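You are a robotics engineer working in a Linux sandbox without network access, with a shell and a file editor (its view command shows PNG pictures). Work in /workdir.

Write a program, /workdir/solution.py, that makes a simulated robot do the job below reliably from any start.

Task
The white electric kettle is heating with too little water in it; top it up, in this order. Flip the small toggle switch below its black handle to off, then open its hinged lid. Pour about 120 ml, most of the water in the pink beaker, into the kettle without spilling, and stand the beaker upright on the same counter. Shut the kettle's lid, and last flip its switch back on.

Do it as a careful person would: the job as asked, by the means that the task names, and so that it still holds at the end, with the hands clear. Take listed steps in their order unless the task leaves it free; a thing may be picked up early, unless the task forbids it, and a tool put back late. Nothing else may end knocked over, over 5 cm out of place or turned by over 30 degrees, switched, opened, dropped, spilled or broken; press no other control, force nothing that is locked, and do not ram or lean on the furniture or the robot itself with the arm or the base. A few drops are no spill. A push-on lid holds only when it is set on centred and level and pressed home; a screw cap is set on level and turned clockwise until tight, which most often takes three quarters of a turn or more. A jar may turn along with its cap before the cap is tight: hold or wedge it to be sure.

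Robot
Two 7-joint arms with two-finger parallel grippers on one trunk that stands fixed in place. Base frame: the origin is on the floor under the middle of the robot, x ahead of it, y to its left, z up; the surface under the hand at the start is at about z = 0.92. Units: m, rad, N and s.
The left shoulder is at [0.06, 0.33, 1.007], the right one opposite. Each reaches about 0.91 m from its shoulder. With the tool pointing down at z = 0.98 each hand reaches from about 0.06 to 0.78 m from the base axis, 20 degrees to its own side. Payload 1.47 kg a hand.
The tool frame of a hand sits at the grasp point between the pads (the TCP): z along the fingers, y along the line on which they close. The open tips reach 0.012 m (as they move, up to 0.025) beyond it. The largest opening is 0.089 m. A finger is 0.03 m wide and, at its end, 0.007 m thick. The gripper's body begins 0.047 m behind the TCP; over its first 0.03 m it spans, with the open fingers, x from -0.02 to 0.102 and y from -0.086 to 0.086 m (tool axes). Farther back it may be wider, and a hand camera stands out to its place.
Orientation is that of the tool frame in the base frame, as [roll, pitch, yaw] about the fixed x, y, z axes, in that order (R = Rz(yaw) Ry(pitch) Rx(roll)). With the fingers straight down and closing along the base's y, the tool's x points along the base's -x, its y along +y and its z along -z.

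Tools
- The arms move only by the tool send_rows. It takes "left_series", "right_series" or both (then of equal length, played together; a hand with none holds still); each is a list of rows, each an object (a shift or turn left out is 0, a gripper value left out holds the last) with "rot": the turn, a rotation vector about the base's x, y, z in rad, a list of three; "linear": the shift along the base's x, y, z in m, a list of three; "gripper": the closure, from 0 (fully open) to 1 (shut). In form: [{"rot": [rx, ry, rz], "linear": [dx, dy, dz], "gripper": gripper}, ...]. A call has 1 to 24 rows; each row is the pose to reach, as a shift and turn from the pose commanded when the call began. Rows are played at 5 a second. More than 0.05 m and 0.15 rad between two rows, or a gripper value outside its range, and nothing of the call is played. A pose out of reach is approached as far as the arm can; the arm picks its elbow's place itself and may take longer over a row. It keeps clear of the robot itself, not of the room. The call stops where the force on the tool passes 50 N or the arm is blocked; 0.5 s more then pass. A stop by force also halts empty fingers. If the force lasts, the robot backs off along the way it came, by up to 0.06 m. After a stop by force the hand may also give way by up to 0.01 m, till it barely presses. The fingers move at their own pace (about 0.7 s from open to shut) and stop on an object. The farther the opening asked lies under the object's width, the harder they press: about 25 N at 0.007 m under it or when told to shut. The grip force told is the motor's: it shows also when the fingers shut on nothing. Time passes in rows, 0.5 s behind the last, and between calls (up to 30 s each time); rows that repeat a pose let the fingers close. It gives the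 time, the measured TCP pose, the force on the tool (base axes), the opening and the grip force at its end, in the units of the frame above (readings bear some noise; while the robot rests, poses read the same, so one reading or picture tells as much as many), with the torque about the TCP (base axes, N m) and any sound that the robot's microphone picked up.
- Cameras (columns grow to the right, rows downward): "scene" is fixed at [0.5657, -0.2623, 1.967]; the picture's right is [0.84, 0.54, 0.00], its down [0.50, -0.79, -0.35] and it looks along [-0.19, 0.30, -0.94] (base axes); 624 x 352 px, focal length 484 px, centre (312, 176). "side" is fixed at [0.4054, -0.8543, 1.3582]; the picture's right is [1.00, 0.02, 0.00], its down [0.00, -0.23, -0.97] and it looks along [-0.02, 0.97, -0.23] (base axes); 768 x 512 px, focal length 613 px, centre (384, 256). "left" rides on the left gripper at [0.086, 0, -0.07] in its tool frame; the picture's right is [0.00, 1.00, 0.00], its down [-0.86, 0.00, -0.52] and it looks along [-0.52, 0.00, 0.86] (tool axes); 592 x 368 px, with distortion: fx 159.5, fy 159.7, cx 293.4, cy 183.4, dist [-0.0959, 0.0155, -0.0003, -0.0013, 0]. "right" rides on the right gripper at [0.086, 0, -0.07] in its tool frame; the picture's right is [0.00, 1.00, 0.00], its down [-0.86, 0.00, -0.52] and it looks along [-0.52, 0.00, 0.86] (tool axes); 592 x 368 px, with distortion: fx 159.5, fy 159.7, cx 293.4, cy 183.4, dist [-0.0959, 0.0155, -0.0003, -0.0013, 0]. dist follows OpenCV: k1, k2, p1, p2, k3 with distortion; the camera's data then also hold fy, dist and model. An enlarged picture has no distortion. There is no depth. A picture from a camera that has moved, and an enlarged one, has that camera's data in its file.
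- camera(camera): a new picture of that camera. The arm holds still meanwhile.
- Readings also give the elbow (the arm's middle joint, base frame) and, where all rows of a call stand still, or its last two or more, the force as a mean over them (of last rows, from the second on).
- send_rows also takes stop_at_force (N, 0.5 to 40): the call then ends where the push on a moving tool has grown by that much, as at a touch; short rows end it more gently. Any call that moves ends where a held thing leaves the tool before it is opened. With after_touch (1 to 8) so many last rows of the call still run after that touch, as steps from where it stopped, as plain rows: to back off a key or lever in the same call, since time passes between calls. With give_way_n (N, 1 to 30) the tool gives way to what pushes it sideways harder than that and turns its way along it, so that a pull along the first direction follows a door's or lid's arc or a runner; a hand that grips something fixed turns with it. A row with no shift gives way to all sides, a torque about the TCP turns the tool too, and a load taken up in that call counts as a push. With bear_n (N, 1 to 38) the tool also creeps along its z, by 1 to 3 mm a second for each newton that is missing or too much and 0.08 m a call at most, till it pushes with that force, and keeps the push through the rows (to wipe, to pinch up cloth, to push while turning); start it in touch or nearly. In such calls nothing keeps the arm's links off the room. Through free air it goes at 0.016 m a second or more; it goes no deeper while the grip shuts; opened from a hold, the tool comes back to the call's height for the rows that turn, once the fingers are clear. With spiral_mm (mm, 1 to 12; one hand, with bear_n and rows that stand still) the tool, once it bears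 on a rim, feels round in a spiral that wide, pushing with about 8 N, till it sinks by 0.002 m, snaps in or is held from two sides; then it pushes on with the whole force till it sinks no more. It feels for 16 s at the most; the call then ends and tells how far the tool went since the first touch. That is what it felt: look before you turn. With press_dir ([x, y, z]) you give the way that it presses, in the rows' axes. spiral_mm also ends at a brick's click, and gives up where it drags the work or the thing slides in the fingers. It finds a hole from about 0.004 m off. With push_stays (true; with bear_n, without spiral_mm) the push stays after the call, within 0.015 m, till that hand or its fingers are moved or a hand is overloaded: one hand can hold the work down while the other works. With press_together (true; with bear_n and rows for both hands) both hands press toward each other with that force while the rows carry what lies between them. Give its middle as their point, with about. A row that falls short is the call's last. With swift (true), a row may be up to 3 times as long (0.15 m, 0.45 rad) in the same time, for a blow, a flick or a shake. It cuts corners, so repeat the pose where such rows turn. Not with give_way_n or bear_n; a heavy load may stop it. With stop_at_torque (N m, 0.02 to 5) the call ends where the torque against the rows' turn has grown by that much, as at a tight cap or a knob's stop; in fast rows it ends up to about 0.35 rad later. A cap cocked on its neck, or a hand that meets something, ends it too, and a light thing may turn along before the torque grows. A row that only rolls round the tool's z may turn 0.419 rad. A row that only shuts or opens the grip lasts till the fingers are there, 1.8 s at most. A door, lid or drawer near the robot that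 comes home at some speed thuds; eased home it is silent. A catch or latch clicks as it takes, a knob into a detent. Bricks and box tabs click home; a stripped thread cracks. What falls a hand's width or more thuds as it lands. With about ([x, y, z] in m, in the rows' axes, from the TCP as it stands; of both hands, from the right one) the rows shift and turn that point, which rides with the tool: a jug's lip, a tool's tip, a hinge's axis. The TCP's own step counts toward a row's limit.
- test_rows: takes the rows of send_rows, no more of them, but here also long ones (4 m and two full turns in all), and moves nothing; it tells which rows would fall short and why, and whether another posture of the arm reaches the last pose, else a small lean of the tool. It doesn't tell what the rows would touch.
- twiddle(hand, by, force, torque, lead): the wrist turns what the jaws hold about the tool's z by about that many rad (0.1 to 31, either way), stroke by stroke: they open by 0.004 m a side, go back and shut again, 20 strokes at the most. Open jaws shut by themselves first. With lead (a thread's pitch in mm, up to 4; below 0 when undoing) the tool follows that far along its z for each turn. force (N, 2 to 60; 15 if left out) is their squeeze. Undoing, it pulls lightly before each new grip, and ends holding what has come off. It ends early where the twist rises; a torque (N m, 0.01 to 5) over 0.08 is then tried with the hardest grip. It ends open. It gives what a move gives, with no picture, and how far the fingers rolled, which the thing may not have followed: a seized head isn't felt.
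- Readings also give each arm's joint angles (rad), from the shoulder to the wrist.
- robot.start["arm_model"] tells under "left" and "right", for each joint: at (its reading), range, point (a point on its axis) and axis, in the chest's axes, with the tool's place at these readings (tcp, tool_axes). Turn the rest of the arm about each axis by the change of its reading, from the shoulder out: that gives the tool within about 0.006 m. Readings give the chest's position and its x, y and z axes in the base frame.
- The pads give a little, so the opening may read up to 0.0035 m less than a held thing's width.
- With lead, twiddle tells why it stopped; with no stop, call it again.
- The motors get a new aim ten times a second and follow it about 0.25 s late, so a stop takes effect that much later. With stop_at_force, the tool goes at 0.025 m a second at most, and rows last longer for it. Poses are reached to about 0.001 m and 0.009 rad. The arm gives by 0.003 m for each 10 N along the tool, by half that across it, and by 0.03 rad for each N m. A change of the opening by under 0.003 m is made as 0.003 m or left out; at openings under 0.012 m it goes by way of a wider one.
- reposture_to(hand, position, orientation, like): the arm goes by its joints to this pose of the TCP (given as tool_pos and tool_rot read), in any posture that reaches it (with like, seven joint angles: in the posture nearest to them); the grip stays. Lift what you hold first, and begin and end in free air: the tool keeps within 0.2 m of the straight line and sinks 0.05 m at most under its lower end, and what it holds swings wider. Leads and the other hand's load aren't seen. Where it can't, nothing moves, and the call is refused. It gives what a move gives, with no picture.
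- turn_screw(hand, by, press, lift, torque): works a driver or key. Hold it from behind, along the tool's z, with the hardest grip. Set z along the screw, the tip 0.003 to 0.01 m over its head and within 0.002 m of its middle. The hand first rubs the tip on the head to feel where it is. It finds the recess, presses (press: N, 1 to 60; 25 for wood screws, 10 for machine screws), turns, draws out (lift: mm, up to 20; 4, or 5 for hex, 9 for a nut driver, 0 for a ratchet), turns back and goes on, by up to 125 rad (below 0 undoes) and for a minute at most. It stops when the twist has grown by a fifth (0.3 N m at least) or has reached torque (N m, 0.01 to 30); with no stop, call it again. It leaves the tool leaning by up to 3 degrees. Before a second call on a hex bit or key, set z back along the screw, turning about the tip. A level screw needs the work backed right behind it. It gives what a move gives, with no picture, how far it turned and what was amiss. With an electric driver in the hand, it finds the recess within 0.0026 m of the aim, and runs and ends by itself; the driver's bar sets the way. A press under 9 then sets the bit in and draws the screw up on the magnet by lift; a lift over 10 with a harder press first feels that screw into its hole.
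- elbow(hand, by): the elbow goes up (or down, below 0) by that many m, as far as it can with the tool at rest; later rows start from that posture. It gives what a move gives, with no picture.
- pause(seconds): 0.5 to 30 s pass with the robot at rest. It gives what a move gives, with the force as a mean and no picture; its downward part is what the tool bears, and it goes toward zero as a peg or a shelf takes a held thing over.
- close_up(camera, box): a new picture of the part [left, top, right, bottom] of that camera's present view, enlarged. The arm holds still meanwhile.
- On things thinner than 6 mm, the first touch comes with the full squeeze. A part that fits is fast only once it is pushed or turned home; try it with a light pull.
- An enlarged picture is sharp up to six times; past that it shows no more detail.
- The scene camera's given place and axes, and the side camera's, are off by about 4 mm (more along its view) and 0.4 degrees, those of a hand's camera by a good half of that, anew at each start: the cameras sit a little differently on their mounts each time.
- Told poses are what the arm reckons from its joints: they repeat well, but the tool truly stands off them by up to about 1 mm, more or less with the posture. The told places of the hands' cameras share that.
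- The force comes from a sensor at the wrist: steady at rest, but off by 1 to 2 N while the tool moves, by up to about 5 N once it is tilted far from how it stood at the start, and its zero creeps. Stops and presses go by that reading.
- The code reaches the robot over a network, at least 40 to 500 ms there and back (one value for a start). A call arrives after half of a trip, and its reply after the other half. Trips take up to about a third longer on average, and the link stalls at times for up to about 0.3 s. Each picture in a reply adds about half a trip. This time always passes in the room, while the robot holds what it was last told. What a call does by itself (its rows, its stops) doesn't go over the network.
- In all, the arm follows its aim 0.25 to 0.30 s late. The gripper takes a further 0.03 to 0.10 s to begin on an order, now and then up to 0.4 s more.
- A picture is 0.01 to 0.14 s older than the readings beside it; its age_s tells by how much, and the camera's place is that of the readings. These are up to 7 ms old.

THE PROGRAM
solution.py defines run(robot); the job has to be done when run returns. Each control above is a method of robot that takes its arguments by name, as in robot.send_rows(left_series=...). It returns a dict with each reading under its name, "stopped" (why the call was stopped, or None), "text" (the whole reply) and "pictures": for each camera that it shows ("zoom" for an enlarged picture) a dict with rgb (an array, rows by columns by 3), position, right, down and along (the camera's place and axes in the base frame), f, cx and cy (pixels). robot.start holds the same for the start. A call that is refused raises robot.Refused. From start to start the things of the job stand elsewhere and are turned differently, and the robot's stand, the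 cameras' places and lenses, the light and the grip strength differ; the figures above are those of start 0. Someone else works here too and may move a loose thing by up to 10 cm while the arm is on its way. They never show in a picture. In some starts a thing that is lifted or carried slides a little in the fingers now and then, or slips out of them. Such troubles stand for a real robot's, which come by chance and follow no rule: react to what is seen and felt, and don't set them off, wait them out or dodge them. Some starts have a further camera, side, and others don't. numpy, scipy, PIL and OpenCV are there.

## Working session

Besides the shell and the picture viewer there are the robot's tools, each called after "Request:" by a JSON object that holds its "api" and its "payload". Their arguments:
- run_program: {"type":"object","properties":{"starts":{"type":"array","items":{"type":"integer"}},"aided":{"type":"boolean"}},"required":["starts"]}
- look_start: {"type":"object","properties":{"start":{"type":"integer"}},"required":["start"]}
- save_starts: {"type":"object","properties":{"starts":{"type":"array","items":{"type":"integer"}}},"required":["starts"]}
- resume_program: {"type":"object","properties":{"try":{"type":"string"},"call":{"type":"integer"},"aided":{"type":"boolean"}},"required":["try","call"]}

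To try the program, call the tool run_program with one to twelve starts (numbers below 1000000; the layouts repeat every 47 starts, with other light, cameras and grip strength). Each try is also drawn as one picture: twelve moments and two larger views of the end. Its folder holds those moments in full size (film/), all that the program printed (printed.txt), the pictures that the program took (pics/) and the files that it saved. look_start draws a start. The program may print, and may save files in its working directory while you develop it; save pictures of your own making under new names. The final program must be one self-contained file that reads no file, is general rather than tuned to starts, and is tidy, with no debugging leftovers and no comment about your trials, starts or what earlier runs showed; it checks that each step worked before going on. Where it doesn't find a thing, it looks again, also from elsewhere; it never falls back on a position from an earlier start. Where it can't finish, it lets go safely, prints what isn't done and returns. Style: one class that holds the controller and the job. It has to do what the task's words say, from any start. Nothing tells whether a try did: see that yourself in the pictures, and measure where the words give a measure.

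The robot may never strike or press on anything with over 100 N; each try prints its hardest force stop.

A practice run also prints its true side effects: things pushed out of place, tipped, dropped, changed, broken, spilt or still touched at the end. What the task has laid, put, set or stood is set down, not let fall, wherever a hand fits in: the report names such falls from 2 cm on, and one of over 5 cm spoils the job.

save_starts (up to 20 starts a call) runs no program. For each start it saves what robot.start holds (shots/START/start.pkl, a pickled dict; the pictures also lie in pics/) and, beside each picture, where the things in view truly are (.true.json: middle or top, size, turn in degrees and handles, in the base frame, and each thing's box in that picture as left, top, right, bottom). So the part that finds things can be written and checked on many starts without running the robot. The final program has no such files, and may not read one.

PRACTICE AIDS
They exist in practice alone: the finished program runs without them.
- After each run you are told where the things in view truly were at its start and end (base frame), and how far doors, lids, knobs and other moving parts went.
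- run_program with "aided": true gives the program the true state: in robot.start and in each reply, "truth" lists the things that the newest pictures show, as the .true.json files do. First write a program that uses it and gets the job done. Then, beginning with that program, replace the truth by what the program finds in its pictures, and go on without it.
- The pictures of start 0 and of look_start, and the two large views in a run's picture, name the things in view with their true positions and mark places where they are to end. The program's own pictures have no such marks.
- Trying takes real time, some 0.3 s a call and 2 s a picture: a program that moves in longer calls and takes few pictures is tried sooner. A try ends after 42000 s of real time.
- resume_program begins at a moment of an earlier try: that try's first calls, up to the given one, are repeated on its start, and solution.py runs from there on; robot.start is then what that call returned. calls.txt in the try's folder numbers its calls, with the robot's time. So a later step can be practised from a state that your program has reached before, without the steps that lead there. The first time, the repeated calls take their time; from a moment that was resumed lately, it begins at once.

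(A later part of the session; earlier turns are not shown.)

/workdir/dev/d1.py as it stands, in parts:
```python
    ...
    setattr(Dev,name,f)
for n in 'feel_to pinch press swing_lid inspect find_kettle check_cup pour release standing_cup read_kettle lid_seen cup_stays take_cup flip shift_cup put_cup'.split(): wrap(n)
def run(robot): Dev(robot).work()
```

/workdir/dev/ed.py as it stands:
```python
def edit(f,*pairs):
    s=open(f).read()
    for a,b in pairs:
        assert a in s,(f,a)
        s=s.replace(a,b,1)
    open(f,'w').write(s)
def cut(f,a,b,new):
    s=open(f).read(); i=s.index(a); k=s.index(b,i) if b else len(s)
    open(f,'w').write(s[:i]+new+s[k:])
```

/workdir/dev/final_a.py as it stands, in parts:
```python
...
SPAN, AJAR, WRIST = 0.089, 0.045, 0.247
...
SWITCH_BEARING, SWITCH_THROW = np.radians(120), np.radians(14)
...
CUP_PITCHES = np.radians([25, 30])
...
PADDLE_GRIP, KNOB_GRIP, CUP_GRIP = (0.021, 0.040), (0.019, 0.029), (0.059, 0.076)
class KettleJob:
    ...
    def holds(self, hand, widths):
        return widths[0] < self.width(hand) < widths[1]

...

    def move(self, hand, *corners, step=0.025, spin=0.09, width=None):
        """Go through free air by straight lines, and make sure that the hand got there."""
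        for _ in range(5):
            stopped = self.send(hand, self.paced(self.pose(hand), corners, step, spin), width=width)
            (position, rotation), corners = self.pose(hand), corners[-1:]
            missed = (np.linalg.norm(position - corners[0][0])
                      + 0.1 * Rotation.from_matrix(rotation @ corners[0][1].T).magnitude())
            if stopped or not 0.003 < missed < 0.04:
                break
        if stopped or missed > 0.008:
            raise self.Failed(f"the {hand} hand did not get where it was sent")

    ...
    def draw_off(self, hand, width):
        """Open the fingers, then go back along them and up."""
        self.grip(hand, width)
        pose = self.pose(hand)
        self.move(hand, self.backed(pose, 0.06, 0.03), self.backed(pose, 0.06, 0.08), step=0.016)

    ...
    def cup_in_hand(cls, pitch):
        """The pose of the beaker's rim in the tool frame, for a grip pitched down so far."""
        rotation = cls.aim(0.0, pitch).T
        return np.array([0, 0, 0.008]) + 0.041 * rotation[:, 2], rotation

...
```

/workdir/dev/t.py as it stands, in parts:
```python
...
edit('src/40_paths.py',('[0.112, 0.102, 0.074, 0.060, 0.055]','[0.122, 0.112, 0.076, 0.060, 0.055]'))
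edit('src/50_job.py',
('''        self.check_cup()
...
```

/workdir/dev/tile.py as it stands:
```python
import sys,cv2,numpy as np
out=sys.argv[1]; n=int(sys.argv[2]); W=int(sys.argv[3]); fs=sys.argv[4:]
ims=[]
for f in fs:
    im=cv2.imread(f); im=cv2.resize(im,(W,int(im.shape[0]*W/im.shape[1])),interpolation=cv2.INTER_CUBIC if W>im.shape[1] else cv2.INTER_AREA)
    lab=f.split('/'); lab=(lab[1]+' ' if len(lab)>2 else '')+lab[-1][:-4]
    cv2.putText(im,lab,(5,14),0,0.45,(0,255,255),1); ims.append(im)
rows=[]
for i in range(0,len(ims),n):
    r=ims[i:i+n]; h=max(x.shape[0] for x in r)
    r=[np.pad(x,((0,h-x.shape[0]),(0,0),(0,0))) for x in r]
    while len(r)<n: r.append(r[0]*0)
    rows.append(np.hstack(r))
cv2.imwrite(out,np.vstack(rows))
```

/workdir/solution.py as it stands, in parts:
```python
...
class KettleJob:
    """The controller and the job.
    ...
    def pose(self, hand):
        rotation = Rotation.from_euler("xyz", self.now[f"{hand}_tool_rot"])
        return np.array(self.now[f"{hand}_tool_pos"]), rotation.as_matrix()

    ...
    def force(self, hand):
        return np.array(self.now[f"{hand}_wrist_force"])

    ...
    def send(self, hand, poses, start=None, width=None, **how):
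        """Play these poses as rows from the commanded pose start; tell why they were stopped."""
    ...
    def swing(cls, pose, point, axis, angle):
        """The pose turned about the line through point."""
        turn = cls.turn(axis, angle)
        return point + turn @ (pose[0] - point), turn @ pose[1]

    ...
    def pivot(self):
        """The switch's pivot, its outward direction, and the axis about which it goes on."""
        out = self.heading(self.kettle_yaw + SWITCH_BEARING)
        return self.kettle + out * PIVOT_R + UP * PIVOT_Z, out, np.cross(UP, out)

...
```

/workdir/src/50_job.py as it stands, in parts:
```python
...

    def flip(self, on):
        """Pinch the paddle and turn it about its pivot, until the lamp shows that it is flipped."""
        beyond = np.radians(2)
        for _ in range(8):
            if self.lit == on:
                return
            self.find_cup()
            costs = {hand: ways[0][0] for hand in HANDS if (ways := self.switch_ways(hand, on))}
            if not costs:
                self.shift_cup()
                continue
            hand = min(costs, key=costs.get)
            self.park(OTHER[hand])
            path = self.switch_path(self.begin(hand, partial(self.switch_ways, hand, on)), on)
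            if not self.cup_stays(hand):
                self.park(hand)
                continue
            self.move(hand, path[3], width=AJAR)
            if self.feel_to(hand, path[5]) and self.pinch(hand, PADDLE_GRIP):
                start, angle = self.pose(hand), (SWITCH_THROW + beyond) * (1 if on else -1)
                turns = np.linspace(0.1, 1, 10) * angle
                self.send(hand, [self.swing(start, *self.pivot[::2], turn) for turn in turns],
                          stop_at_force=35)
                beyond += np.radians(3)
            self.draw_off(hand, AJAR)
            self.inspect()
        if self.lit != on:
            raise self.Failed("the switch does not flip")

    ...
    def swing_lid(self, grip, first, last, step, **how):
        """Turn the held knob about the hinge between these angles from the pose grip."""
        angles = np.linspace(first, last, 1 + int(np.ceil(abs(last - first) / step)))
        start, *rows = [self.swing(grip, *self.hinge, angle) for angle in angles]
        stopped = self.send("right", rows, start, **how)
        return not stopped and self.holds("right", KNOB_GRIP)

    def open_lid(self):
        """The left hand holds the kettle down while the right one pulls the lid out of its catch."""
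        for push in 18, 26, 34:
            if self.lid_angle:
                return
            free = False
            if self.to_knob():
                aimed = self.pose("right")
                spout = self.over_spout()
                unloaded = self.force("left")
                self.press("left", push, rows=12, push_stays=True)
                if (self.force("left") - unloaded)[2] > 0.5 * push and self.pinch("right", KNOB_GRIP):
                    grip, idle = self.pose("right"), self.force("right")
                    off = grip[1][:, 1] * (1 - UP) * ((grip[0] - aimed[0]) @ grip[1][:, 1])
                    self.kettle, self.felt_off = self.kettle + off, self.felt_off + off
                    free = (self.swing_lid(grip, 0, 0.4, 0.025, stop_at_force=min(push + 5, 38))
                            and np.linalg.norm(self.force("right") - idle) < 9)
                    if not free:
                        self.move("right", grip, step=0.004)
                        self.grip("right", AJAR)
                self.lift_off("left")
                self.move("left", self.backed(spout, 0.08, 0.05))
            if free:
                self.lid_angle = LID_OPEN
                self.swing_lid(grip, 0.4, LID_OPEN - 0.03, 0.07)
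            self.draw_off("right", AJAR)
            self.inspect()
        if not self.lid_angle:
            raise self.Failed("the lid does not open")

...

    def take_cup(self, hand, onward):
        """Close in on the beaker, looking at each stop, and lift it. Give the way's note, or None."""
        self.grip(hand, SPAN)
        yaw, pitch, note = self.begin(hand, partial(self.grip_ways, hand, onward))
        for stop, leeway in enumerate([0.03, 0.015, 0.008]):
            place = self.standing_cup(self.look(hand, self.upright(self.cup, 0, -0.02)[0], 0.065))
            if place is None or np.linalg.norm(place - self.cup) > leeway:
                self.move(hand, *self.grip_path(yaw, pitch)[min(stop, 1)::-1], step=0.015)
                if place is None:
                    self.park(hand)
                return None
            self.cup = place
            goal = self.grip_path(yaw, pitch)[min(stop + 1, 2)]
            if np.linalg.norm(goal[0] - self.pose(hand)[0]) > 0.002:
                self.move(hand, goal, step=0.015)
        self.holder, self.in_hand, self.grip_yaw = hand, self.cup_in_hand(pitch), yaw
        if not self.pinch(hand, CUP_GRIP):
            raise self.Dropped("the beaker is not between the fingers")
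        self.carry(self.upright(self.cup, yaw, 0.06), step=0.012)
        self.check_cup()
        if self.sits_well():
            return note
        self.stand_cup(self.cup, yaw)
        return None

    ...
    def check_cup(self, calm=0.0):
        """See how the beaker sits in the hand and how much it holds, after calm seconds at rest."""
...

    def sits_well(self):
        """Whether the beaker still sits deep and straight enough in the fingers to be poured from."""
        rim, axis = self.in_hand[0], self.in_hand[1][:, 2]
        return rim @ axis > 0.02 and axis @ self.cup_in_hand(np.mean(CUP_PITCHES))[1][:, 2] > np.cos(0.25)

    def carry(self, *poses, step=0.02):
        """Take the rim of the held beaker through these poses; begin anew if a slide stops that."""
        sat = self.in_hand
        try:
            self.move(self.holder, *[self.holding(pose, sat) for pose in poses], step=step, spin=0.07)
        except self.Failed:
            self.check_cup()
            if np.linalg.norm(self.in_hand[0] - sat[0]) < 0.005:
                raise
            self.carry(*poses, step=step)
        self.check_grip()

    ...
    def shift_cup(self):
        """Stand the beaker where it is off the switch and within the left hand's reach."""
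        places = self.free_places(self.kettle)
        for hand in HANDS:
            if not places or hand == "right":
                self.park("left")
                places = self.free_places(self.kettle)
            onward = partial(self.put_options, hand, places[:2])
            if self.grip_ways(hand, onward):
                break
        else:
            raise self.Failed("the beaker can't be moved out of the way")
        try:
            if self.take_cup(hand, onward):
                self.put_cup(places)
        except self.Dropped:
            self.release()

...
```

```bash
cd /workdir && sed -n 1,18p src/40_paths.py && cat > dev/p2.py <<'E'


def run(robot):
    s=KettleJob.__new__(KettleJob); s.robot=robot; s.now=dict(robot.start); s.clicks=0
    s.kettle=np.array([0.7069,0.0172,0]); s.kettle_yaw=np.radians(92.0)
    np.set_printoptions(suppress=True,precision=4)
    h='left'; start=s.pose(h); prev=start
    def sw():
        return [(t['now']) for t in s.now.get('truth',[]) if t['name']=='electric kettle switch'],[(t['centre'],t['tilt']) for t in s.now.get('truth',[]) if t['name']=='electric kettle']
    for a in list(range(2,25,2))+list(range(20,-11,-2)):
        p=s.swing(start,*s.pivot[::2],np.radians(a))
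        st=s.send(h,[p,p],prev); prev=p
        print(a,s.now[h+'_tool_pos'],s.force(h),s.now[h+'_ft_torque'],s.now[h+'_grasp_force'],sw(),s.clicks,st)
E
cat src/*.py dev/p2.py > solution.py
```

```text
    # ------------------------------------------------------------------ poses and paths

    def through(self, *stops):
        """A path for planning: the first pose, then (pose, steps) for each leg."""
        path = [stops[0]]
        for pose, steps in stops[1:]:
            path += self.blend(path[-1], pose, steps)
        return path

    def pinch_pose(self, askew, pitch):
        """Pads on both sides of the lowered paddle, their low corner clear of the counter."""
        yaw = self.kettle_yaw + SWITCH_BEARING - np.pi + askew
        rotation = self.aim(yaw, pitch)
        overlap = -0.008 if askew else 0.002  # held askew over its length, it would turn the kettle
        corner = self.on_switch(0.042, 0, 0, SWITCH_THROW) + overlap * self.heading(yaw)
        corner[2] = COUNTER + 0.0105
        return corner - rotation @ PAD_CORNER, rotation
```

Request:
{"api": "resume_program", "payload": {"try": "028_start71137", "call": 133, "aided": true}}

```text
start 71137: the program ran to its end; ended at 288 s after 28 calls; force stops 0; side effects: kettle switch is still touched; picture: runs/029_start71137/film.png
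truly, at the start (base frame, m): electric kettle switch middle [0.614, -0.037, 0.949], turned to 14.0 degrees (shut 0.0, open 14.0); electric kettle lid middle [0.711, 0.015, 1.135], turned to -0.0 degrees (shut 0.0, open 82.0); pink plastic beaker middle [0.422, -0.183, 0.968], turned 151.0 degrees; electric kettle middle [0.71, -0.013, 1.034], turned -90.0 degrees; street counter top [0.45, 0.15, 0.92], turned 90.0 degrees; bread roll middle [0.446, 0.118, 0.944]; bread roll middle [0.451, 0.045, 0.944]; enamel plate middle [0.45, 0.08, 0.929], turned 90.0 degrees
truly, at the end (base frame, m): electric kettle switch middle [0.615, -0.041, 0.96], turned to -0.0 degrees (shut 0.0, open 14.0); electric kettle lid middle [0.712, 0.015, 1.135], turned to -0.0 degrees (shut 0.0, open 82.0); pink plastic beaker middle [0.427, -0.181, 0.968], turned 154.0 degrees; electric kettle middle [0.712, -0.014, 1.035], turned -88.0 degrees; street counter top [0.45, 0.15, 0.92], turned 90.0 degrees; kettle base middle [0.71, 0.018, 0.931], turned -90.0 degrees; bread roll middle [0.451, 0.045, 0.944]; enamel plate middle [0.45, 0.08, 0.929], turned 90.0 degrees; bread roll middle [0.446, 0.118, 0.944]; third street counter drawer middle [0.531, -0.035, 0.73], slid to 0.0 (shut 0.0, open 0.37); coffee maker tank middle [0.72, -0.295, 1.036], turned -90.0 degrees; kettle base cord middle [0.884, -0.077, 0.948]; coffee maker switch middle [0.637, -0.38, 0.942], turned to -0.0 degrees (shut 0.0, open 44.0); kettle base plug middle [0.931, -0.13, 1.08], turned -90.0 degrees; drip coffee maker middle [0.725, -0.38, 1.08], turned -90.0 degrees; sandwich press plug middle [0.931, 0.18, 1.08], turned -90.0 degrees
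truly, parts that move: electric kettle switch turns from 0 (shut) to 14 (open) degrees: 14 at the start, 0 to 14 on the way, -0 at the end; electric kettle lid turns from 0 (shut) to 82 (open) degrees: -0 at the start, -0 to 82 on the way, -0 at the end; lowest louvre of the street window turns from 0 (shut) to 70 (open) degrees: 35 at the start, 35 to 35 on the way, 35 at the end; second louvre of the street window turns from 0 (shut) to 70 (open) degrees: 35 at the start, 35 to 35 on the way, 35 at the end; coffee maker switch turns from 0 (shut) to 44 (open) degrees: -0 at the start, -0 to -0 on the way, -0 at the end; third street counter drawer slides from 0 (shut) to 370 (open) mm: 0 at the start, 0 to 0 on the way, 0 at the end; fourth street counter drawer slides from 0 (shut) to 370 (open) mm: 0 at the start, 0 to 0 on the way, 0 at the end; sandwich press lid turns from 0 (shut) to 100 (open) degrees: -0 at the start, -0 to -0 on the way, -0 at the end
6, 0.4] 27.6 ([3.9], [([0.711, -0.014, 1.034], 0)]) 0 None
16 [0.6043, -0.0471, 0.9579] [-2.9 -0.2  6.3] [0.18, -0.04, 0.34] 27.9 ([6.3], [([0.711, -0.014, 1.034], 0)]) 0 None
18 [0.6046, -0.0467, 0.9534] [ 0.4 -0.2  2. ] [-0.12, -0.04, -0.18] 27.7 ([13.9], [([0.711, -0.014, 1.034], 0)]) 1 None
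20 [0.6049, -0.0468, 0.9524] [ 1.1 -0.7  3.5] [-0.14, 0.15, 0.25] 27.8 ([14.0], [([0.711, -0.014, 1.034], 0)]) 1 None
22 [0.6054, -0.0463, 0.9521] [-0.1 -1.6  0.8] [-0.07, 0.15, 0.01] 27.8 ([13.8], [([0.712, -0.014, 1.034], 0)]) 1 None
24 [0.6078, -0.0452, 0.9562] [-0.7 -0.9  0. ] [0.06, 0.41, 0.13] 27.6 ([13.6], [([0.716, -0.012, 1.036], 2)]) 1 None
20 [0.6061, -0.0454, 0.9526] [4.2 0.  2.3] [0.01, 0.02, -0.12] 27.6 ([13.9], [([0.712, -0.013, 1.034], 0)]) 1 None
18 [0.6057, -0.0454, 0.9534] [3.5 0.3 1.7] [0.23, 0.1, 0.17] 27.3 ([13.7], [([0.712, -0.013, 1.034], 0)]) 1 None
16 [0.6053, -0.0454, 0.9544] [2.9 0.8 0.6] [0.13, 0.04, -0.01] 28.1 ([13.6], [([0.712, -0.013, 1.034], 0)]) 1 None
14 [0.6047, -0.0456, 0.9553] [1.4 1.3 0.6] [0.1, 0.12, 0.1] 28.0 ([13.6], [([0.711, -0.014, 1.034], 0)]) 1 None
12 [0.6048, -0.0466, 0.9569] [1.4 0.8 0.5] [0.07, 0.07, 0.02] 27.6 ([11.7], [([0.711, -0.014, 1.034], 0)]) 1 None
10 [0.6049, -0.0469, 0.9586] [0.1 0.6 0.5] [-0.08, 0.1, 0.06] 27.4 ([9.8], [([0.711, -0.014, 1.034], 0)]) 1 None
8 [0.6047, -0.0465, 0.9608] [-1.  -1.   0.4] [0.13, 0.35, 0.27] 27.5 ([7.4], [([0.711, -0.014, 1.034], 0)]) 1 None
6 [0.6048, -0.0466, 0.9631] [-0.5 -0.5  0.4] [-0.08, 0.31, 0.07] 27.9 ([4.6], [([0.711, -0.014, 1.034], 0)]) 1 None
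4 [0.6048, -0.0468, 0.9655] [-1.1  0.3  3.5] [-0.14, -0.1, -0.08] 27.8 ([0.2], [([0.711, -0.014, 1.034], 0)]) 2 None
2 [0.605, -0.0465, 0.9663] [-0.6  0.1  3.1] [0.01, -0.16, -0.07] 28.3 ([-0.0], [([0.711, -0.014, 1.034], 0)]) 2 None
0 [0.6055, -0.0464, 0.9671] [ 0.1 -0.3  1.6] [0.08, -0.08, 0.13] 28.2 ([-0.0], [([0.711, -0.014, 1.034], 0)]) 2 None
-2 [0.6059, -0.0463, 0.968] [ 1.8 -0.6  0.3] [0.01, -0.05, -0.06] 28.0 ([-0.0], [([0.711, -0.014, 1.034], 0)]) 2 None
-4 [0.606, -0.0458, 0.9688] [ 0.5 -0.8 -1.1] [0.08, 0.06, -0.01] 28.2 ([-0.0], [([0.711, -0.014, 1.034], 0)]) 2 None
-6 [0.6064, -0.0457, 0.9702] [-0.3 -0.9 -5.7] [0.07, 0.07, 0.02] 27.1 ([-0.0], [([0.711, -0.014, 1.034], 0)]) 2 None
-8 [0.6068, -0.0455, 0.9719] [-0.5 -0.6 -5.3] [0.08, 0.05, 0.05] 27.3 ([-0.0], [([0.712, -0.014, 1.035], 1)]) 2 None
-10 [0.6071, -0.0451, 0.9726] [-0.8 -1.4 -5.9] [0.09, 0.16, 0.04] 27.9 ([-0.0], [([0.712, -0.014, 1.035], 1)]) 2 None
```

```bash
cd /workdir && cat src/*.py > solution.py; for f in runs/02[2-8]*/log.txt; do echo -n "$(basename $(dirname $f)): "; grep check_cup $f | awk '{printf "%s ", $NF}'; echo; done; cat dev/ed.py; sed -n 41,113p src/40_paths.py
```

```text
024_start145: 153.8 153.8 153.8 29.8 31.4 
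024_start1745: 154.5 153.8 153.8 30.8 31.4 
024_start2545: 152.3 153.8 153.8 35.5 32.4 
024_start3346: 154.5 154.5 153.8 31.4 33.6 
024_start4146: 153.8 153.8 153.8 32.4 33.6 
024_start4947: 154.5 153.8 153.8 31.4 30.3 
024_start5748: 154.5 153.8 153.8 12.8 25.7 
024_start6551: 153.0 153.8 153.0 39.2 37.1 
024_start7352: 153.8 153.8 153.8 33.6 34.4 
024_start945: 153.8 154.5 153.8 32.9 32.4 
025_start8153: 156.9 153.0 153.8 153.8 29.8 28.8 
025_start8953: 153.0 153.8 153.0 153.0 28.3 30.8 
028_start71137: 152.3 159.5 153.8 154.5 153.8 153.0 153.0 30.8 29.3 
def edit(f,*pairs):
    s=open(f).read()
    for a,b in pairs:
        assert a in s,(f,a)
        s=s.replace(a,b,1)
    open(f,'w').write(s)
def cut(f,a,b,new):
    s=open(f).read(); i=s.index(a); k=s.index(b,i) if b else len(s)
    open(f,'w').write(s[:i]+new+s[k:])
    def spout_pose(self, yaw, pitch):
        """The shut fingers laid across the tip of the spout."""
        yaw += self.kettle_yaw - np.pi / 2
        rotation = self.aim(yaw, pitch, -np.pi / 2)
        touch = self.on_kettle(SPOUT_AHEAD - 0.006, 0, RIM_Z) + 0.002 * self.heading(yaw)
        return touch - rotation @ [0, -0.007, 0.024], rotation

    @classmethod
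    def cup_in_hand(cls, pitch):
        """The pose of the beaker's rim in the tool frame, for a grip pitched down so far."""
        rotation = cls.aim(0.0, pitch).T
        return np.array([0, 0, 0.008]) + 0.041 * rotation[:, 2], rotation

    @staticmethod
    def holding(cup_pose, in_hand):
        """The tool pose that gives the held beaker this pose."""
        rotation = cup_pose[1] @ in_hand[1].T
        return cup_pose[0] - rotation @ in_hand[0], rotation

    def upright(self, place, yaw, lift=0.0):
        """The pose of the beaker's rim when it stands at place, or hangs so far over it."""
        return np.array([place[0], place[1], COUNTER + CUP_H + lift]), self.turn(UP, yaw)

    def pouring(self, yaw, toward, tilt):
        """The pose of the beaker's rim when it is tilted over the open kettle."""
        way = self.heading(yaw + toward)
        height = np.interp(np.degrees(tilt), [0, 20, 40, 60, 90], [0.122, 0.112, 0.076, 0.060, 0.055])
        lip = self.on_kettle(0.012, 0, RIM_Z + height) - 0.010 * way
        return self.swing((lip - CUP_R * way, self.turn(UP, yaw)), lip, np.cross(UP, way), tilt)

    def waiting(self, yaw):
        """The pose of the beaker's rim beside the kettle, high enough to pass over it."""
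        beside = self.kettle + 0.07 * self.ahead - 0.15 * self.hinge[1]
        return self.upright(beside, yaw, self.pouring(yaw, 0, 0)[0][2] - COUNTER - CUP_H)

    @staticmethod
    def cup_balls(in_hand):
        """Balls in the tool frame that cover the held beaker."""
        ring = [(np.cos(a), np.sin(a)) for a in np.arange(10) * np.pi / 5]
        points = [((radius - 0.008) * c, (radius - 0.008) * s, -depth) for c, s in ring
                  for depth in np.linspace(0.005, CUP_H - 0.005, 6)
                  for radius in [np.interp(depth, [0, CUP_H], [CUP_R, CUP_FOOT_R])]]
        return np.column_stack([in_hand[0] + np.array(points) @ in_hand[1].T, np.full(len(points), 0.009)])

    def grip_path(self, yaw, pitch):
        grip = self.holding(self.upright(self.cup, yaw), self.cup_in_hand(pitch))
        return [self.backed(grip, 0.07, 0.09), self.backed(grip, 0.07, 0.01), grip]

    def held_path(self, start, in_hand, *legs):
        """The tool's path on from start that takes the beaker's rim by these legs (pose, steps)."""
        return self.through(start, *[(self.holding(pose, in_hand), steps) for pose, steps in legs])[1:]

    def pour_options(self, start, in_hand):
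        """The ways from the beaker's place through the pour: (cost, path, note)."""
        yaw = np.arctan2(*start[1][1::-1, 2])
        for pour_yaw, toward in itertools.product(np.radians([-165, -150, -135]) + self.kettle_yaw,
                                                  np.radians([-45, -60, -75])):
            legs = [(self.upright(self.cup, yaw, 0.16), 3), (self.waiting(pour_yaw), 7),
                    (self.pouring(pour_yaw, toward, 0.0), 4)]
            legs += [(self.pouring(pour_yaw, toward, tilt), 1) for tilt in np.radians(range(8, 89, 8))]
            yield max(0.0, -1.1 - toward), self.held_path(start, in_hand, *legs), (pour_yaw, toward)

    def put_options(self, hand, places, start, in_hand):
        """The ways from start to stand the beaker at one of the places: (cost, path, note)."""
        shoulder = self.arms[hand]["points"][1]
        askews = np.radians([-40, -25, -10, 10, 30, 50])
        for (rank, place), askew in itertools.product(enumerate(places), askews):
            yaw = np.arctan2(*(place - shoulder)[1::-1]) + askew * np.sign(shoulder[1])
            path = self.held_path(start, in_hand, (self.upright(place, yaw, 0.06), 10),
                                  (self.upright(place, yaw, 0.01), 2))
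            path += [self.backed(path[-1], 0.07, 0.01), self.backed(path[-1], 0.07, 0.09)]
            yield 0.3 * rank, path, (place, yaw)
```

```bash
cd /workdir && cat > /tmp/e.py <<'E'
import sys; sys.path.insert(0,'dev')
from ed import *
edit('src/10_robot.py',
('''    def move(self, hand, *corners,''','''    def send_arc(self, hand, grip, axle, first, last, step, **how):
        """Swing the hand about the axle (point, axis) between these angles from the pose grip."""
        angles = np.linspace(first, last, 1 + int(np.ceil(abs(last - first) / step)))
        start, *rows = [self.swing(grip, *axle, angle) for angle in angles]
        return self.send(hand, rows, start, **how)

    def move(self, hand, *corners,'''))
f='src/50_job.py'
edit(f,
('''    def flip(self, on):''','''    def turn_paddle(self, hand, on):
        """Turn the held paddle through its throw, and on by small steps until it clicks."""
        grip, clicks = self.pose(hand), self.clicks
        angles = np.append(0, SWITCH_THROW + np.radians([2, 4, 6, 8, 10])) * (1 if on else -1)
        for first, last in zip(angles, angles[1:]):
            stopped = self.send_arc(hand, grip, self.pivot[::2], first, last, 0.028, stop_at_force=35)
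            if stopped or self.clicks > clicks:
                return

    def flip(self, on):'''),
('''        beyond = np.radians(2)
''',''),
('''    def take_cup(self, hand, onward):''','''    def take_cup(self, hand, onward, slack=1.0):'''),
('''        self.check_cup()
        if self.sits_well():
            return note''','''        self.check_cup()
        if self.sits_well(slack):
            return note'''),
('''            if self.take_cup(hand, onward):''','''            if self.take_cup(hand, onward, slack=1.6):'''))
cut(f,'''                start, angle = self.pose(hand), (SWITCH_THROW''','''            self.draw_off(hand, AJAR)''','''                self.turn_paddle(hand, on)
''')
cut(f,'''        """Turn the held knob about the hinge between''','''    def open_lid''','''        """Turn the held knob about the hinge; tell whether that went through, with the knob still held."""
        stopped = self.send_arc("right", grip, self.hinge, first, last, step, **how)
        return not stopped and self.holds("right", KNOB_GRIP)

''')
cut(f,'''    def sits_well(self):''','''    def carry(''','''    def sits_well(self, slack=1.0):
        """Whether the beaker sits deep and straight in the fingers; more slack will do for carrying."""
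        rim, axis = self.in_hand[0], self.in_hand[1][:, 2]
        straight = self.cup_in_hand(np.mean(CUP_PITCHES))[1][:, 2]
        return rim @ axis > 0.02 / slack and axis @ straight > np.cos(0.25 * slack)

''')
E
python /tmp/e.py && cat src/*.py > /tmp/new.py && diff dev/final_a.py /tmp/new.py; grep -n "def hinge" -B1 -A5 src/20_model.py; sed -i "s/for n in 'feel_to pinch/for n in 'turn_paddle feel_to pinch/" dev/d1.py; cat src/*.py dev/d1.py > solution.py; python -m py_compile solution.py; awk 'length>110' /tmp/new.py
```

```text
126a127,132
>     def send_arc(self, hand, grip, axle, first, last, step, **how):
>         """Swing the hand about the axle (point, axis) between these angles from the pose grip."""
>         angles = np.linspace(first, last, 1 + int(np.ceil(abs(last - first) / step)))
>         start, *rows = [self.swing(grip, *axle, angle) for angle in angles]
>         return self.send(hand, rows, start, **how)
> 
985a992,1000
>     def turn_paddle(self, hand, on):
>         """Turn the held paddle through its throw, and on by small steps until it clicks."""
>         grip, clicks = self.pose(hand), self.clicks
>         angles = np.append(0, SWITCH_THROW + np.radians([2, 4, 6, 8, 10])) * (1 if on else -1)
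>         for first, last in zip(angles, angles[1:]):
>             stopped = self.send_arc(hand, grip, self.pivot[::2], first, last, 0.028, stop_at_force=35)
>             if stopped or self.clicks > clicks:
>                 return
> 
988d1002
<         beyond = np.radians(2)
1005,1009c1019
<                 start, angle = self.pose(hand), (SWITCH_THROW + beyond) * (1 if on else -1)
<                 turns = np.linspace(0.1, 1, 10) * angle
<                 self.send(hand, [self.swing(start, *self.pivot[::2], turn) for turn in turns],
<                           stop_at_force=35)
<                 beyond += np.radians(3)
---
>                 self.turn_paddle(hand, on)
1046,1049c1056,1057
<         """Turn the held knob about the hinge between these angles from the pose grip."""
<         angles = np.linspace(first, last, 1 + int(np.ceil(abs(last - first) / step)))
<         start, *rows = [self.swing(grip, *self.hinge, angle) for angle in angles]
<         stopped = self.send("right", rows, start, **how)
---
>         """Turn the held knob about the hinge; tell whether that went through, with the knob still held."""
>         stopped = self.send_arc("right", grip, self.hinge, first, last, step, **how)
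1132c1140
<     def take_cup(self, hand, onward):
---
>     def take_cup(self, hand, onward, slack=1.0):
1152c1160
<         if self.sits_well():
---
>         if self.sits_well(slack):
1171,1172c1179,1180
<     def sits_well(self):
<         """Whether the beaker still sits deep and straight enough in the fingers to be poured from."""
---
>     def sits_well(self, slack=1.0):
>         """Whether the beaker sits deep and straight in the fingers; more slack will do for carrying."""
1174c1182,1183
<         return rim @ axis > 0.02 and axis @ self.cup_in_hand(np.mean(CUP_PITCHES))[1][:, 2] > np.cos(0.25)
---
>         straight = self.cup_in_hand(np.mean(CUP_PITCHES))[1][:, 2]
>         return rim @ axis > 0.02 / slack and axis @ straight > np.cos(0.25 * slack)
1224c1233
<             if self.take_cup(hand, onward):
---
>             if self.take_cup(hand, onward, slack=1.6):
40-    @property
41:    def hinge(self):
42-        """A point on the lid's hinge, and the axis about which it opens."""
43-        return self.on_kettle(HINGE_AHEAD, 0, LID_Z), np.cross(self.ahead, UP)
44-
45-    @property
46-    def pivot(self):
```

Request:
{"api": "run_program", "payload": {"starts": [71137,4701,9468], "aided": true}}

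```text
start 71137: the program ran to its end; ended at 115 s after 67 calls; force stops 0; side effects: none; picture: runs/030_start71137/film.png
truly, at the start (base frame, m): electric kettle switch middle [0.614, -0.037, 0.949], turned to 14.0 degrees (shut 0.0, open 14.0); electric kettle lid middle [0.711, 0.015, 1.135], turned to -0.0 degrees (shut 0.0, open 82.0); pink plastic beaker middle [0.422, -0.183, 0.968], turned 151.0 degrees; electric kettle middle [0.71, -0.013, 1.034], turned -90.0 degrees; street counter top [0.45, 0.15, 0.92], turned 90.0 degrees; bread roll middle [0.446, 0.118, 0.944]; bread roll middle [0.451, 0.045, 0.944]; enamel plate middle [0.45, 0.08, 0.929], turned 90.0 degrees
truly, at the end (base frame, m): electric kettle switch middle [0.615, -0.04, 0.958], turned to 0.0 degrees (shut 0.0, open 14.0); electric kettle lid middle [0.712, -0.036, 1.192], turned to 81.9 degrees (shut 0.0, open 82.0); pink plastic beaker middle [0.425, -0.167, 0.968], turned 153.0 degrees; electric kettle middle [0.711, -0.014, 1.034], turned -89.0 degrees; street counter top [0.45, 0.15, 0.92], turned 90.0 degrees
truly, parts that move: electric kettle switch turns from 0 (shut) to 14 (open) degrees: 14 at the start, -0 to 14 on the way, 0 at the end; electric kettle lid turns from 0 (shut) to 82 (open) degrees: -0 at the start, -0 to 81.9 on the way, 81.9 at the end; lowest louvre of the street window turns from 0 (shut) to 70 (open) degrees: 35 at the start, 35 to 35 on the way, 35 at the end; second louvre of the street window turns from 0 (shut) to 70 (open) degrees: 35 at the start, 35 to 35 on the way, 35 at the end; coffee maker switch turns from 0 (shut) to 44 (open) degrees: -0 at the start, -0 to -0 on the way, -0 at the end; third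 street counter drawer slides from 0 (shut) to 370 (open) mm: 0 at the start, 0 to 0 on the way, 0 at the end; sandwich press switch turns from -7 (shut) to 7 (open) degrees: -7 at the start, -7 to -7 on the way, -7 at the end; sandwich press lid turns from 0 (shut) to 100 (open) degrees: -0 at the start, -0 to -0 on the way, -0 at the end
off 33.6
60 check_cup Failed('the beaker is not seen in the hand')
60 take_cup Failed('the beaker is not seen in the hand')
Stopped because the beaker is not seen in the hand. Not done: pour the water in and stand the beaker down; shut the lid; switch the kettle on.

start 4701: the program ran to its end; ended at 250 s after 135 calls; force stops 0; side effects: none; picture: runs/030_start4701/film.png
truly, at the start (base frame, m): electric kettle switch middle [0.614, 0.013, 0.949], turned to 14.0 degrees (shut 0.0, open 14.0); electric kettle lid middle [0.711, 0.065, 1.135], turned to -0.0 degrees (shut 0.0, open 82.0); pink plastic beaker middle [0.543, -0.08, 0.968], turned 14.0 degrees; electric kettle middle [0.71, 0.037, 1.034], turned -90.0 degrees; street counter top [0.45, 0.2, 0.92], turned 90.0 degrees; bread roll middle [0.451, 0.095, 0.944]; bread roll middle [0.446, 0.168, 0.944]; enamel plate middle [0.45, 0.13, 0.929], turned 90.0 degrees
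truly, at the end (base frame, m): electric kettle switch middle [0.619, 0.005, 0.949], turned to 14.0 degrees (shut 0.0, open 14.0); electric kettle lid middle [0.711, 0.063, 1.135], turned to -0.0 degrees (shut 0.0, open 82.0); pink plastic beaker middle [0.473, -0.16, 0.968], turned 10.0 degrees; electric kettle middle [0.713, 0.035, 1.034], turned -86.0 degrees; street counter top [0.45, 0.2, 0.92], turned 90.0 degrees
truly, parts that move: electric kettle switch turns from 0 (shut) to 14 (open) degrees: 14 at the start, -0 to 14 on the way, 14 at the end; electric kettle lid turns from 0 (shut) to 82 (open) degrees: -0 at the start, -0 to 82 on the way, -0 at the end; lowest louvre of the street window turns from 0 (shut) to 70 (open) degrees: 35 at the start, 35 to 35 on the way, 35 at the end; second louvre of the street window turns from 0 (shut) to 70 (open) degrees: 35 at the start, 35 to 35 on the way, 35 at the end; sandwich press switch turns from -7 (shut) to 7 (open) degrees: -7 at the start, -7 to -7 on the way, -7 at the end; coffee maker switch turns from 0 (shut) to 44 (open) degrees: -0 at the start, -0 to -0 on the way, -0 at the end; third street counter drawer slides from 0 (shut) to 370 (open) mm: 0 at the start, 0 to 0 on the way, 0 at the end; fourth street counter drawer slides from 0 (shut) to 370 (open) mm: 0 at the start, 0 to 0 on the way, 0 at the end
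off 69.3
Done: 124 ml poured.

start 9468: the program ran to its end; ended at 254 s after 126 calls; force stops 0; side effects: none; picture: runs/030_start9468/film.png
truly, at the start (base frame, m): electric kettle switch middle [0.564, 0.013, 0.949], turned to 14.0 degrees (shut 0.0, open 14.0); electric kettle lid middle [0.661, 0.065, 1.135], turned to -0.0 degrees (shut 0.0, open 82.0); pink plastic beaker middle [0.474, -0.054, 0.968], turned -99.0 degrees; electric kettle middle [0.66, 0.037, 1.034], turned -90.0 degrees; street counter top [0.4, 0.2, 0.92], turned 90.0 degrees; bread roll middle [0.396, 0.168, 0.944]; bread roll middle [0.401, 0.095, 0.944]; enamel plate middle [0.4, 0.13, 0.929], turned 90.0 degrees
truly, at the end (base frame, m): electric kettle switch middle [0.567, 0.007, 0.949], turned to 14.0 degrees (shut 0.0, open 14.0); electric kettle lid middle [0.661, 0.063, 1.135], turned to -0.0 degrees (shut 0.0, open 82.0); pink plastic beaker middle [0.421, -0.156, 0.968], turned -117.0 degrees; electric kettle middle [0.662, 0.035, 1.034], turned -88.0 degrees; street counter top [0.4, 0.2, 0.92], turned 90.0 degrees
truly, parts that move: electric kettle switch turns from 0 (shut) to 14 (open) degrees: 14 at the start, -0 to 14 on the way, 14 at the end; electric kettle lid turns from 0 (shut) to 82 (open) degrees: -0 at the start, -0 to 81.9 on the way, -0 at the end; sandwich press switch turns from -7 (shut) to 7 (open) degrees: -7 at the start, -7 to -7 on the way, -7 at the end; lowest louvre of the street window turns from 0 (shut) to 70 (open) degrees: 35 at the start, 35 to 35 on the way, 35 at the end; second louvre of the street window turns from 0 (shut) to 70 (open) degrees: 35 at the start, 35 to 35 on the way, 35 at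 the end; coffee maker switch turns from 0 (shut) to 44 (open) degrees: -0 at the start, -0 to -0 on the way, -0 at the end; third street counter drawer slides from 0 (shut) to 370 (open) mm: 0 at the start, 0 to 0 on the way, 0 at the end; fourth street counter drawer slides from 0 (shut) to 370 (open) mm: 0 at the start, 0 to 0 on the way, 0 at the end
off 65.3
Done: 123 ml poured.
```

```bash
cd /workdir; cat src/*.py > solution.py; for d in runs/030_*; do echo $d; grep -E "pinch . True .* w 0.02[5-9]|turn_paddle|heard|RAISED|REFUSED|OFF" $d/log.txt | cut -c1-190; done
```

```text
runs/030_start4701
37 t 56.5 pinch l True [0.6049, 0.009, 0.9571] F [0.1, 1.7, 0.4] w 0.0259 K [0.71, 0.037] -90.0 0 lid -0.0 sw 13.9 cup [0.483, -0.159, 0.968] 0
38 t 59.1 heard  click
38 t 59.1 turn_paddle l None [0.6061, 0.0097, 0.9697] F [0.3, 0.8, -2.1] w 0.0259 K [0.71, 0.037] -90.0 0 lid -0.0 sw -0.0 cup [0.483, -0.159, 0.968] 0
108 t 206.7 heard  click
129 t 237.4 pinch l True [0.6082, -0.001, 0.9678] F [1.5, 1.7, 0.3] w 0.0259 K [0.713, 0.035] -86.0 0 lid -0.0 sw 0.0 cup [0.473, -0.16, 0.968] 0
130 t 240.8 heard  click
130 t 240.8 turn_paddle l None [0.6072, -0.0012, 0.9547] F [-1.8, 2.2, 0.7] w 0.0259 K [0.713, 0.035] -86.0 0 lid -0.0 sw 14.0 cup [0.473, -0.16, 0.968] 0
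runs/030_start71137
14 t 21.3 pinch l True [0.6044, -0.0422, 0.9567] F [-2.3, 2.9, 0.7] w 0.026 K [0.71, -0.013] -90.0 0 lid -0.0 sw 14.0 cup [0.422, -0.183, 0.968] 0
15 t 23.9 heard  click
15 t 23.9 turn_paddle l None [0.6057, -0.0423, 0.9692] F [-0.4, 0.0, -2.7] w 0.026 K [0.71, -0.014] -89.0 0 lid -0.0 sw -0.0 cup [0.422, -0.183, 0.968] 0
60 t 100.8 check_cup RAISED Failed('the beaker is not seen in the hand') K [0.711, -0.014] -89.0 0 lid 81.9 sw 0.0 cup [0.424, -0.173, 1.015] 17
60 t 100.8 take_cup RAISED Failed('the beaker is not seen in the hand') K [0.711, -0.014] -89.0 0 lid 81.9 sw 0.0 cup [0.424, -0.173, 1.015] 17
runs/030_start9468
33 t 52.2 pinch l True [0.5548, 0.0069, 0.9576] F [0.6, -0.2, -2.4] w 0.026 K [0.66, 0.037] -90.0 0 lid -0.0 sw 13.8 cup [0.435, -0.16, 0.968] 0
34 t 55.1 heard  click
34 t 55.1 turn_paddle l None [0.5562, 0.0075, 0.9704] F [0.1, -0.5, -3.4] w 0.026 K [0.66, 0.037] -90.0 0 lid -0.0 sw -0.0 cup [0.435, -0.16, 0.968] 0
96 t 189.2 OFF right [ 0.43 -0.31 -0.2   1.65  0.16  0.4   0.55] [-1.559 -0.801  0.759  1.541  1.658  1.14  -0.051]
103 t 210.3 heard  click
120 t 240.0 pinch l True [0.5583, 0.0013, 0.9687] F [1.3, -0.2, -0.4] w 0.026 K [0.662, 0.035] -87.0 0 lid -0.0 sw 0.0 cup [0.421, -0.156, 0.968] 0
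121 t 242.8 heard  click
121 t 242.8 turn_paddle l None [0.557, 0.0007, 0.9559] F [-0.7, -0.1, 0.6] w 0.026 K [0.662, 0.035] -87.0 0 lid -0.0 sw 14.0 cup [0.421, -0.156, 0.968] 0
```

```bash
cd /workdir && P=runs/030_start71137/pics; ls $P | grep zoom.png | tr '\n' ' '; python dev/tile.py /tmp/t.png 3 520 $(ls $P/*zoom.png | tail -6); tail -12 runs/030_start71137/log.txt | cut -c1-220; ls dev; grep -n "def turn" -A4 src/20_model.py
```

```text
006_zoom.png 008_zoom.png 022_zoom.png 053_zoom.png 061_zoom.png 063_zoom.png 066_zoom.png 069_zoom.png 070_zoom.png 071_zoom.png 072_zoom.png 073_zoom.png 43 t 83.1 read_kettle (array([ 0.7085,  0.0196, -0.0047,  1.608 ]), np.False_)
43 t 83.1 inspect [0.7086 0.0157 0.    ] 92.1 1.4311699866353502 False K [0.711, -0.014] -89.0 0 lid 81.9 sw 0.0 cup [0.422, -0.183, 0.968] 0
44 t 83.1 standing_cup [ 0.4247 -0.1811  0.    ]
49 t 93.2 standing_cup [ 0.4224 -0.184   0.    ]
51 t 95.2 standing_cup [ 0.4224 -0.1841  0.    ]
53 t 97.1 standing_cup [ 0.4224 -0.1835  0.    ]
54 t 99.2 pinch l True [0.4232, -0.177, 0.9782] F [-0.2, -0.3, 1.1] w 0.0628 K [0.711, -0.014] -89.0 0 lid 81.9 sw 0.0 cup [0.423, -0.184, 0.968] 0
60 t 100.8 check_cup RAISED Failed('the beaker is not seen in the hand') K [0.711, -0.014] -89.0 0 lid 81.9 sw 0.0 cup [0.424, -0.173, 1.015] 17
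60 t 100.8 take_cup RAISED Failed('the beaker is not seen in the hand') K [0.711, -0.014] -89.0 0 lid 81.9 sw 0.0 cup [0.424, -0.173, 1.015] 17
63 t 106.5 STOP send_rows stopped in row 4 (left hand): the force on the tool changed by as much as was asked; the commanded pose now lies on the row's line, as far along as the tool got
65 t 110.8 release r None [0.3023, -0.3665, 1.5648] F [0.3, -0.3, 0.2] w 0.0448 K [0.711, -0.014] -89.0 0 lid 81.9 sw 0.0 cup [0.425, -0.167, 0.968] 0
65 t 110.8 put_cup r None [0.3023, -0.3665, 1.5648] F [0.3, -0.3, 0.2] w 0.0448 K [0.711, -0.014] -89.0 0 lid 81.9 sw 0.0 cup [0.425, -0.167, 0.968] 0
base.py
body.py
d1.py
d2.py
devbase.py
e.py
e1.py
e2.py
e3.py
e4.py
e5.py
e6.py
e7.py
ed.py
final_a.py
grid.py
h.py
inj.py
m.png
mont.py
off.py
ortho.py
p1.py
p2.py
p2b.py
p3.py
summ.py
t.py
tile.py
v1.py
v2.py
v3.py
v4.py
v5.py
v6.py
v7.py
v8.py
v9.py
w.py
4:    def turn(axis, angle):
5-        return Rotation.from_rotvec(np.asarray(axis) * angle).as_matrix()
6-
7-    @staticmethod
8-    def heading(angle):
```

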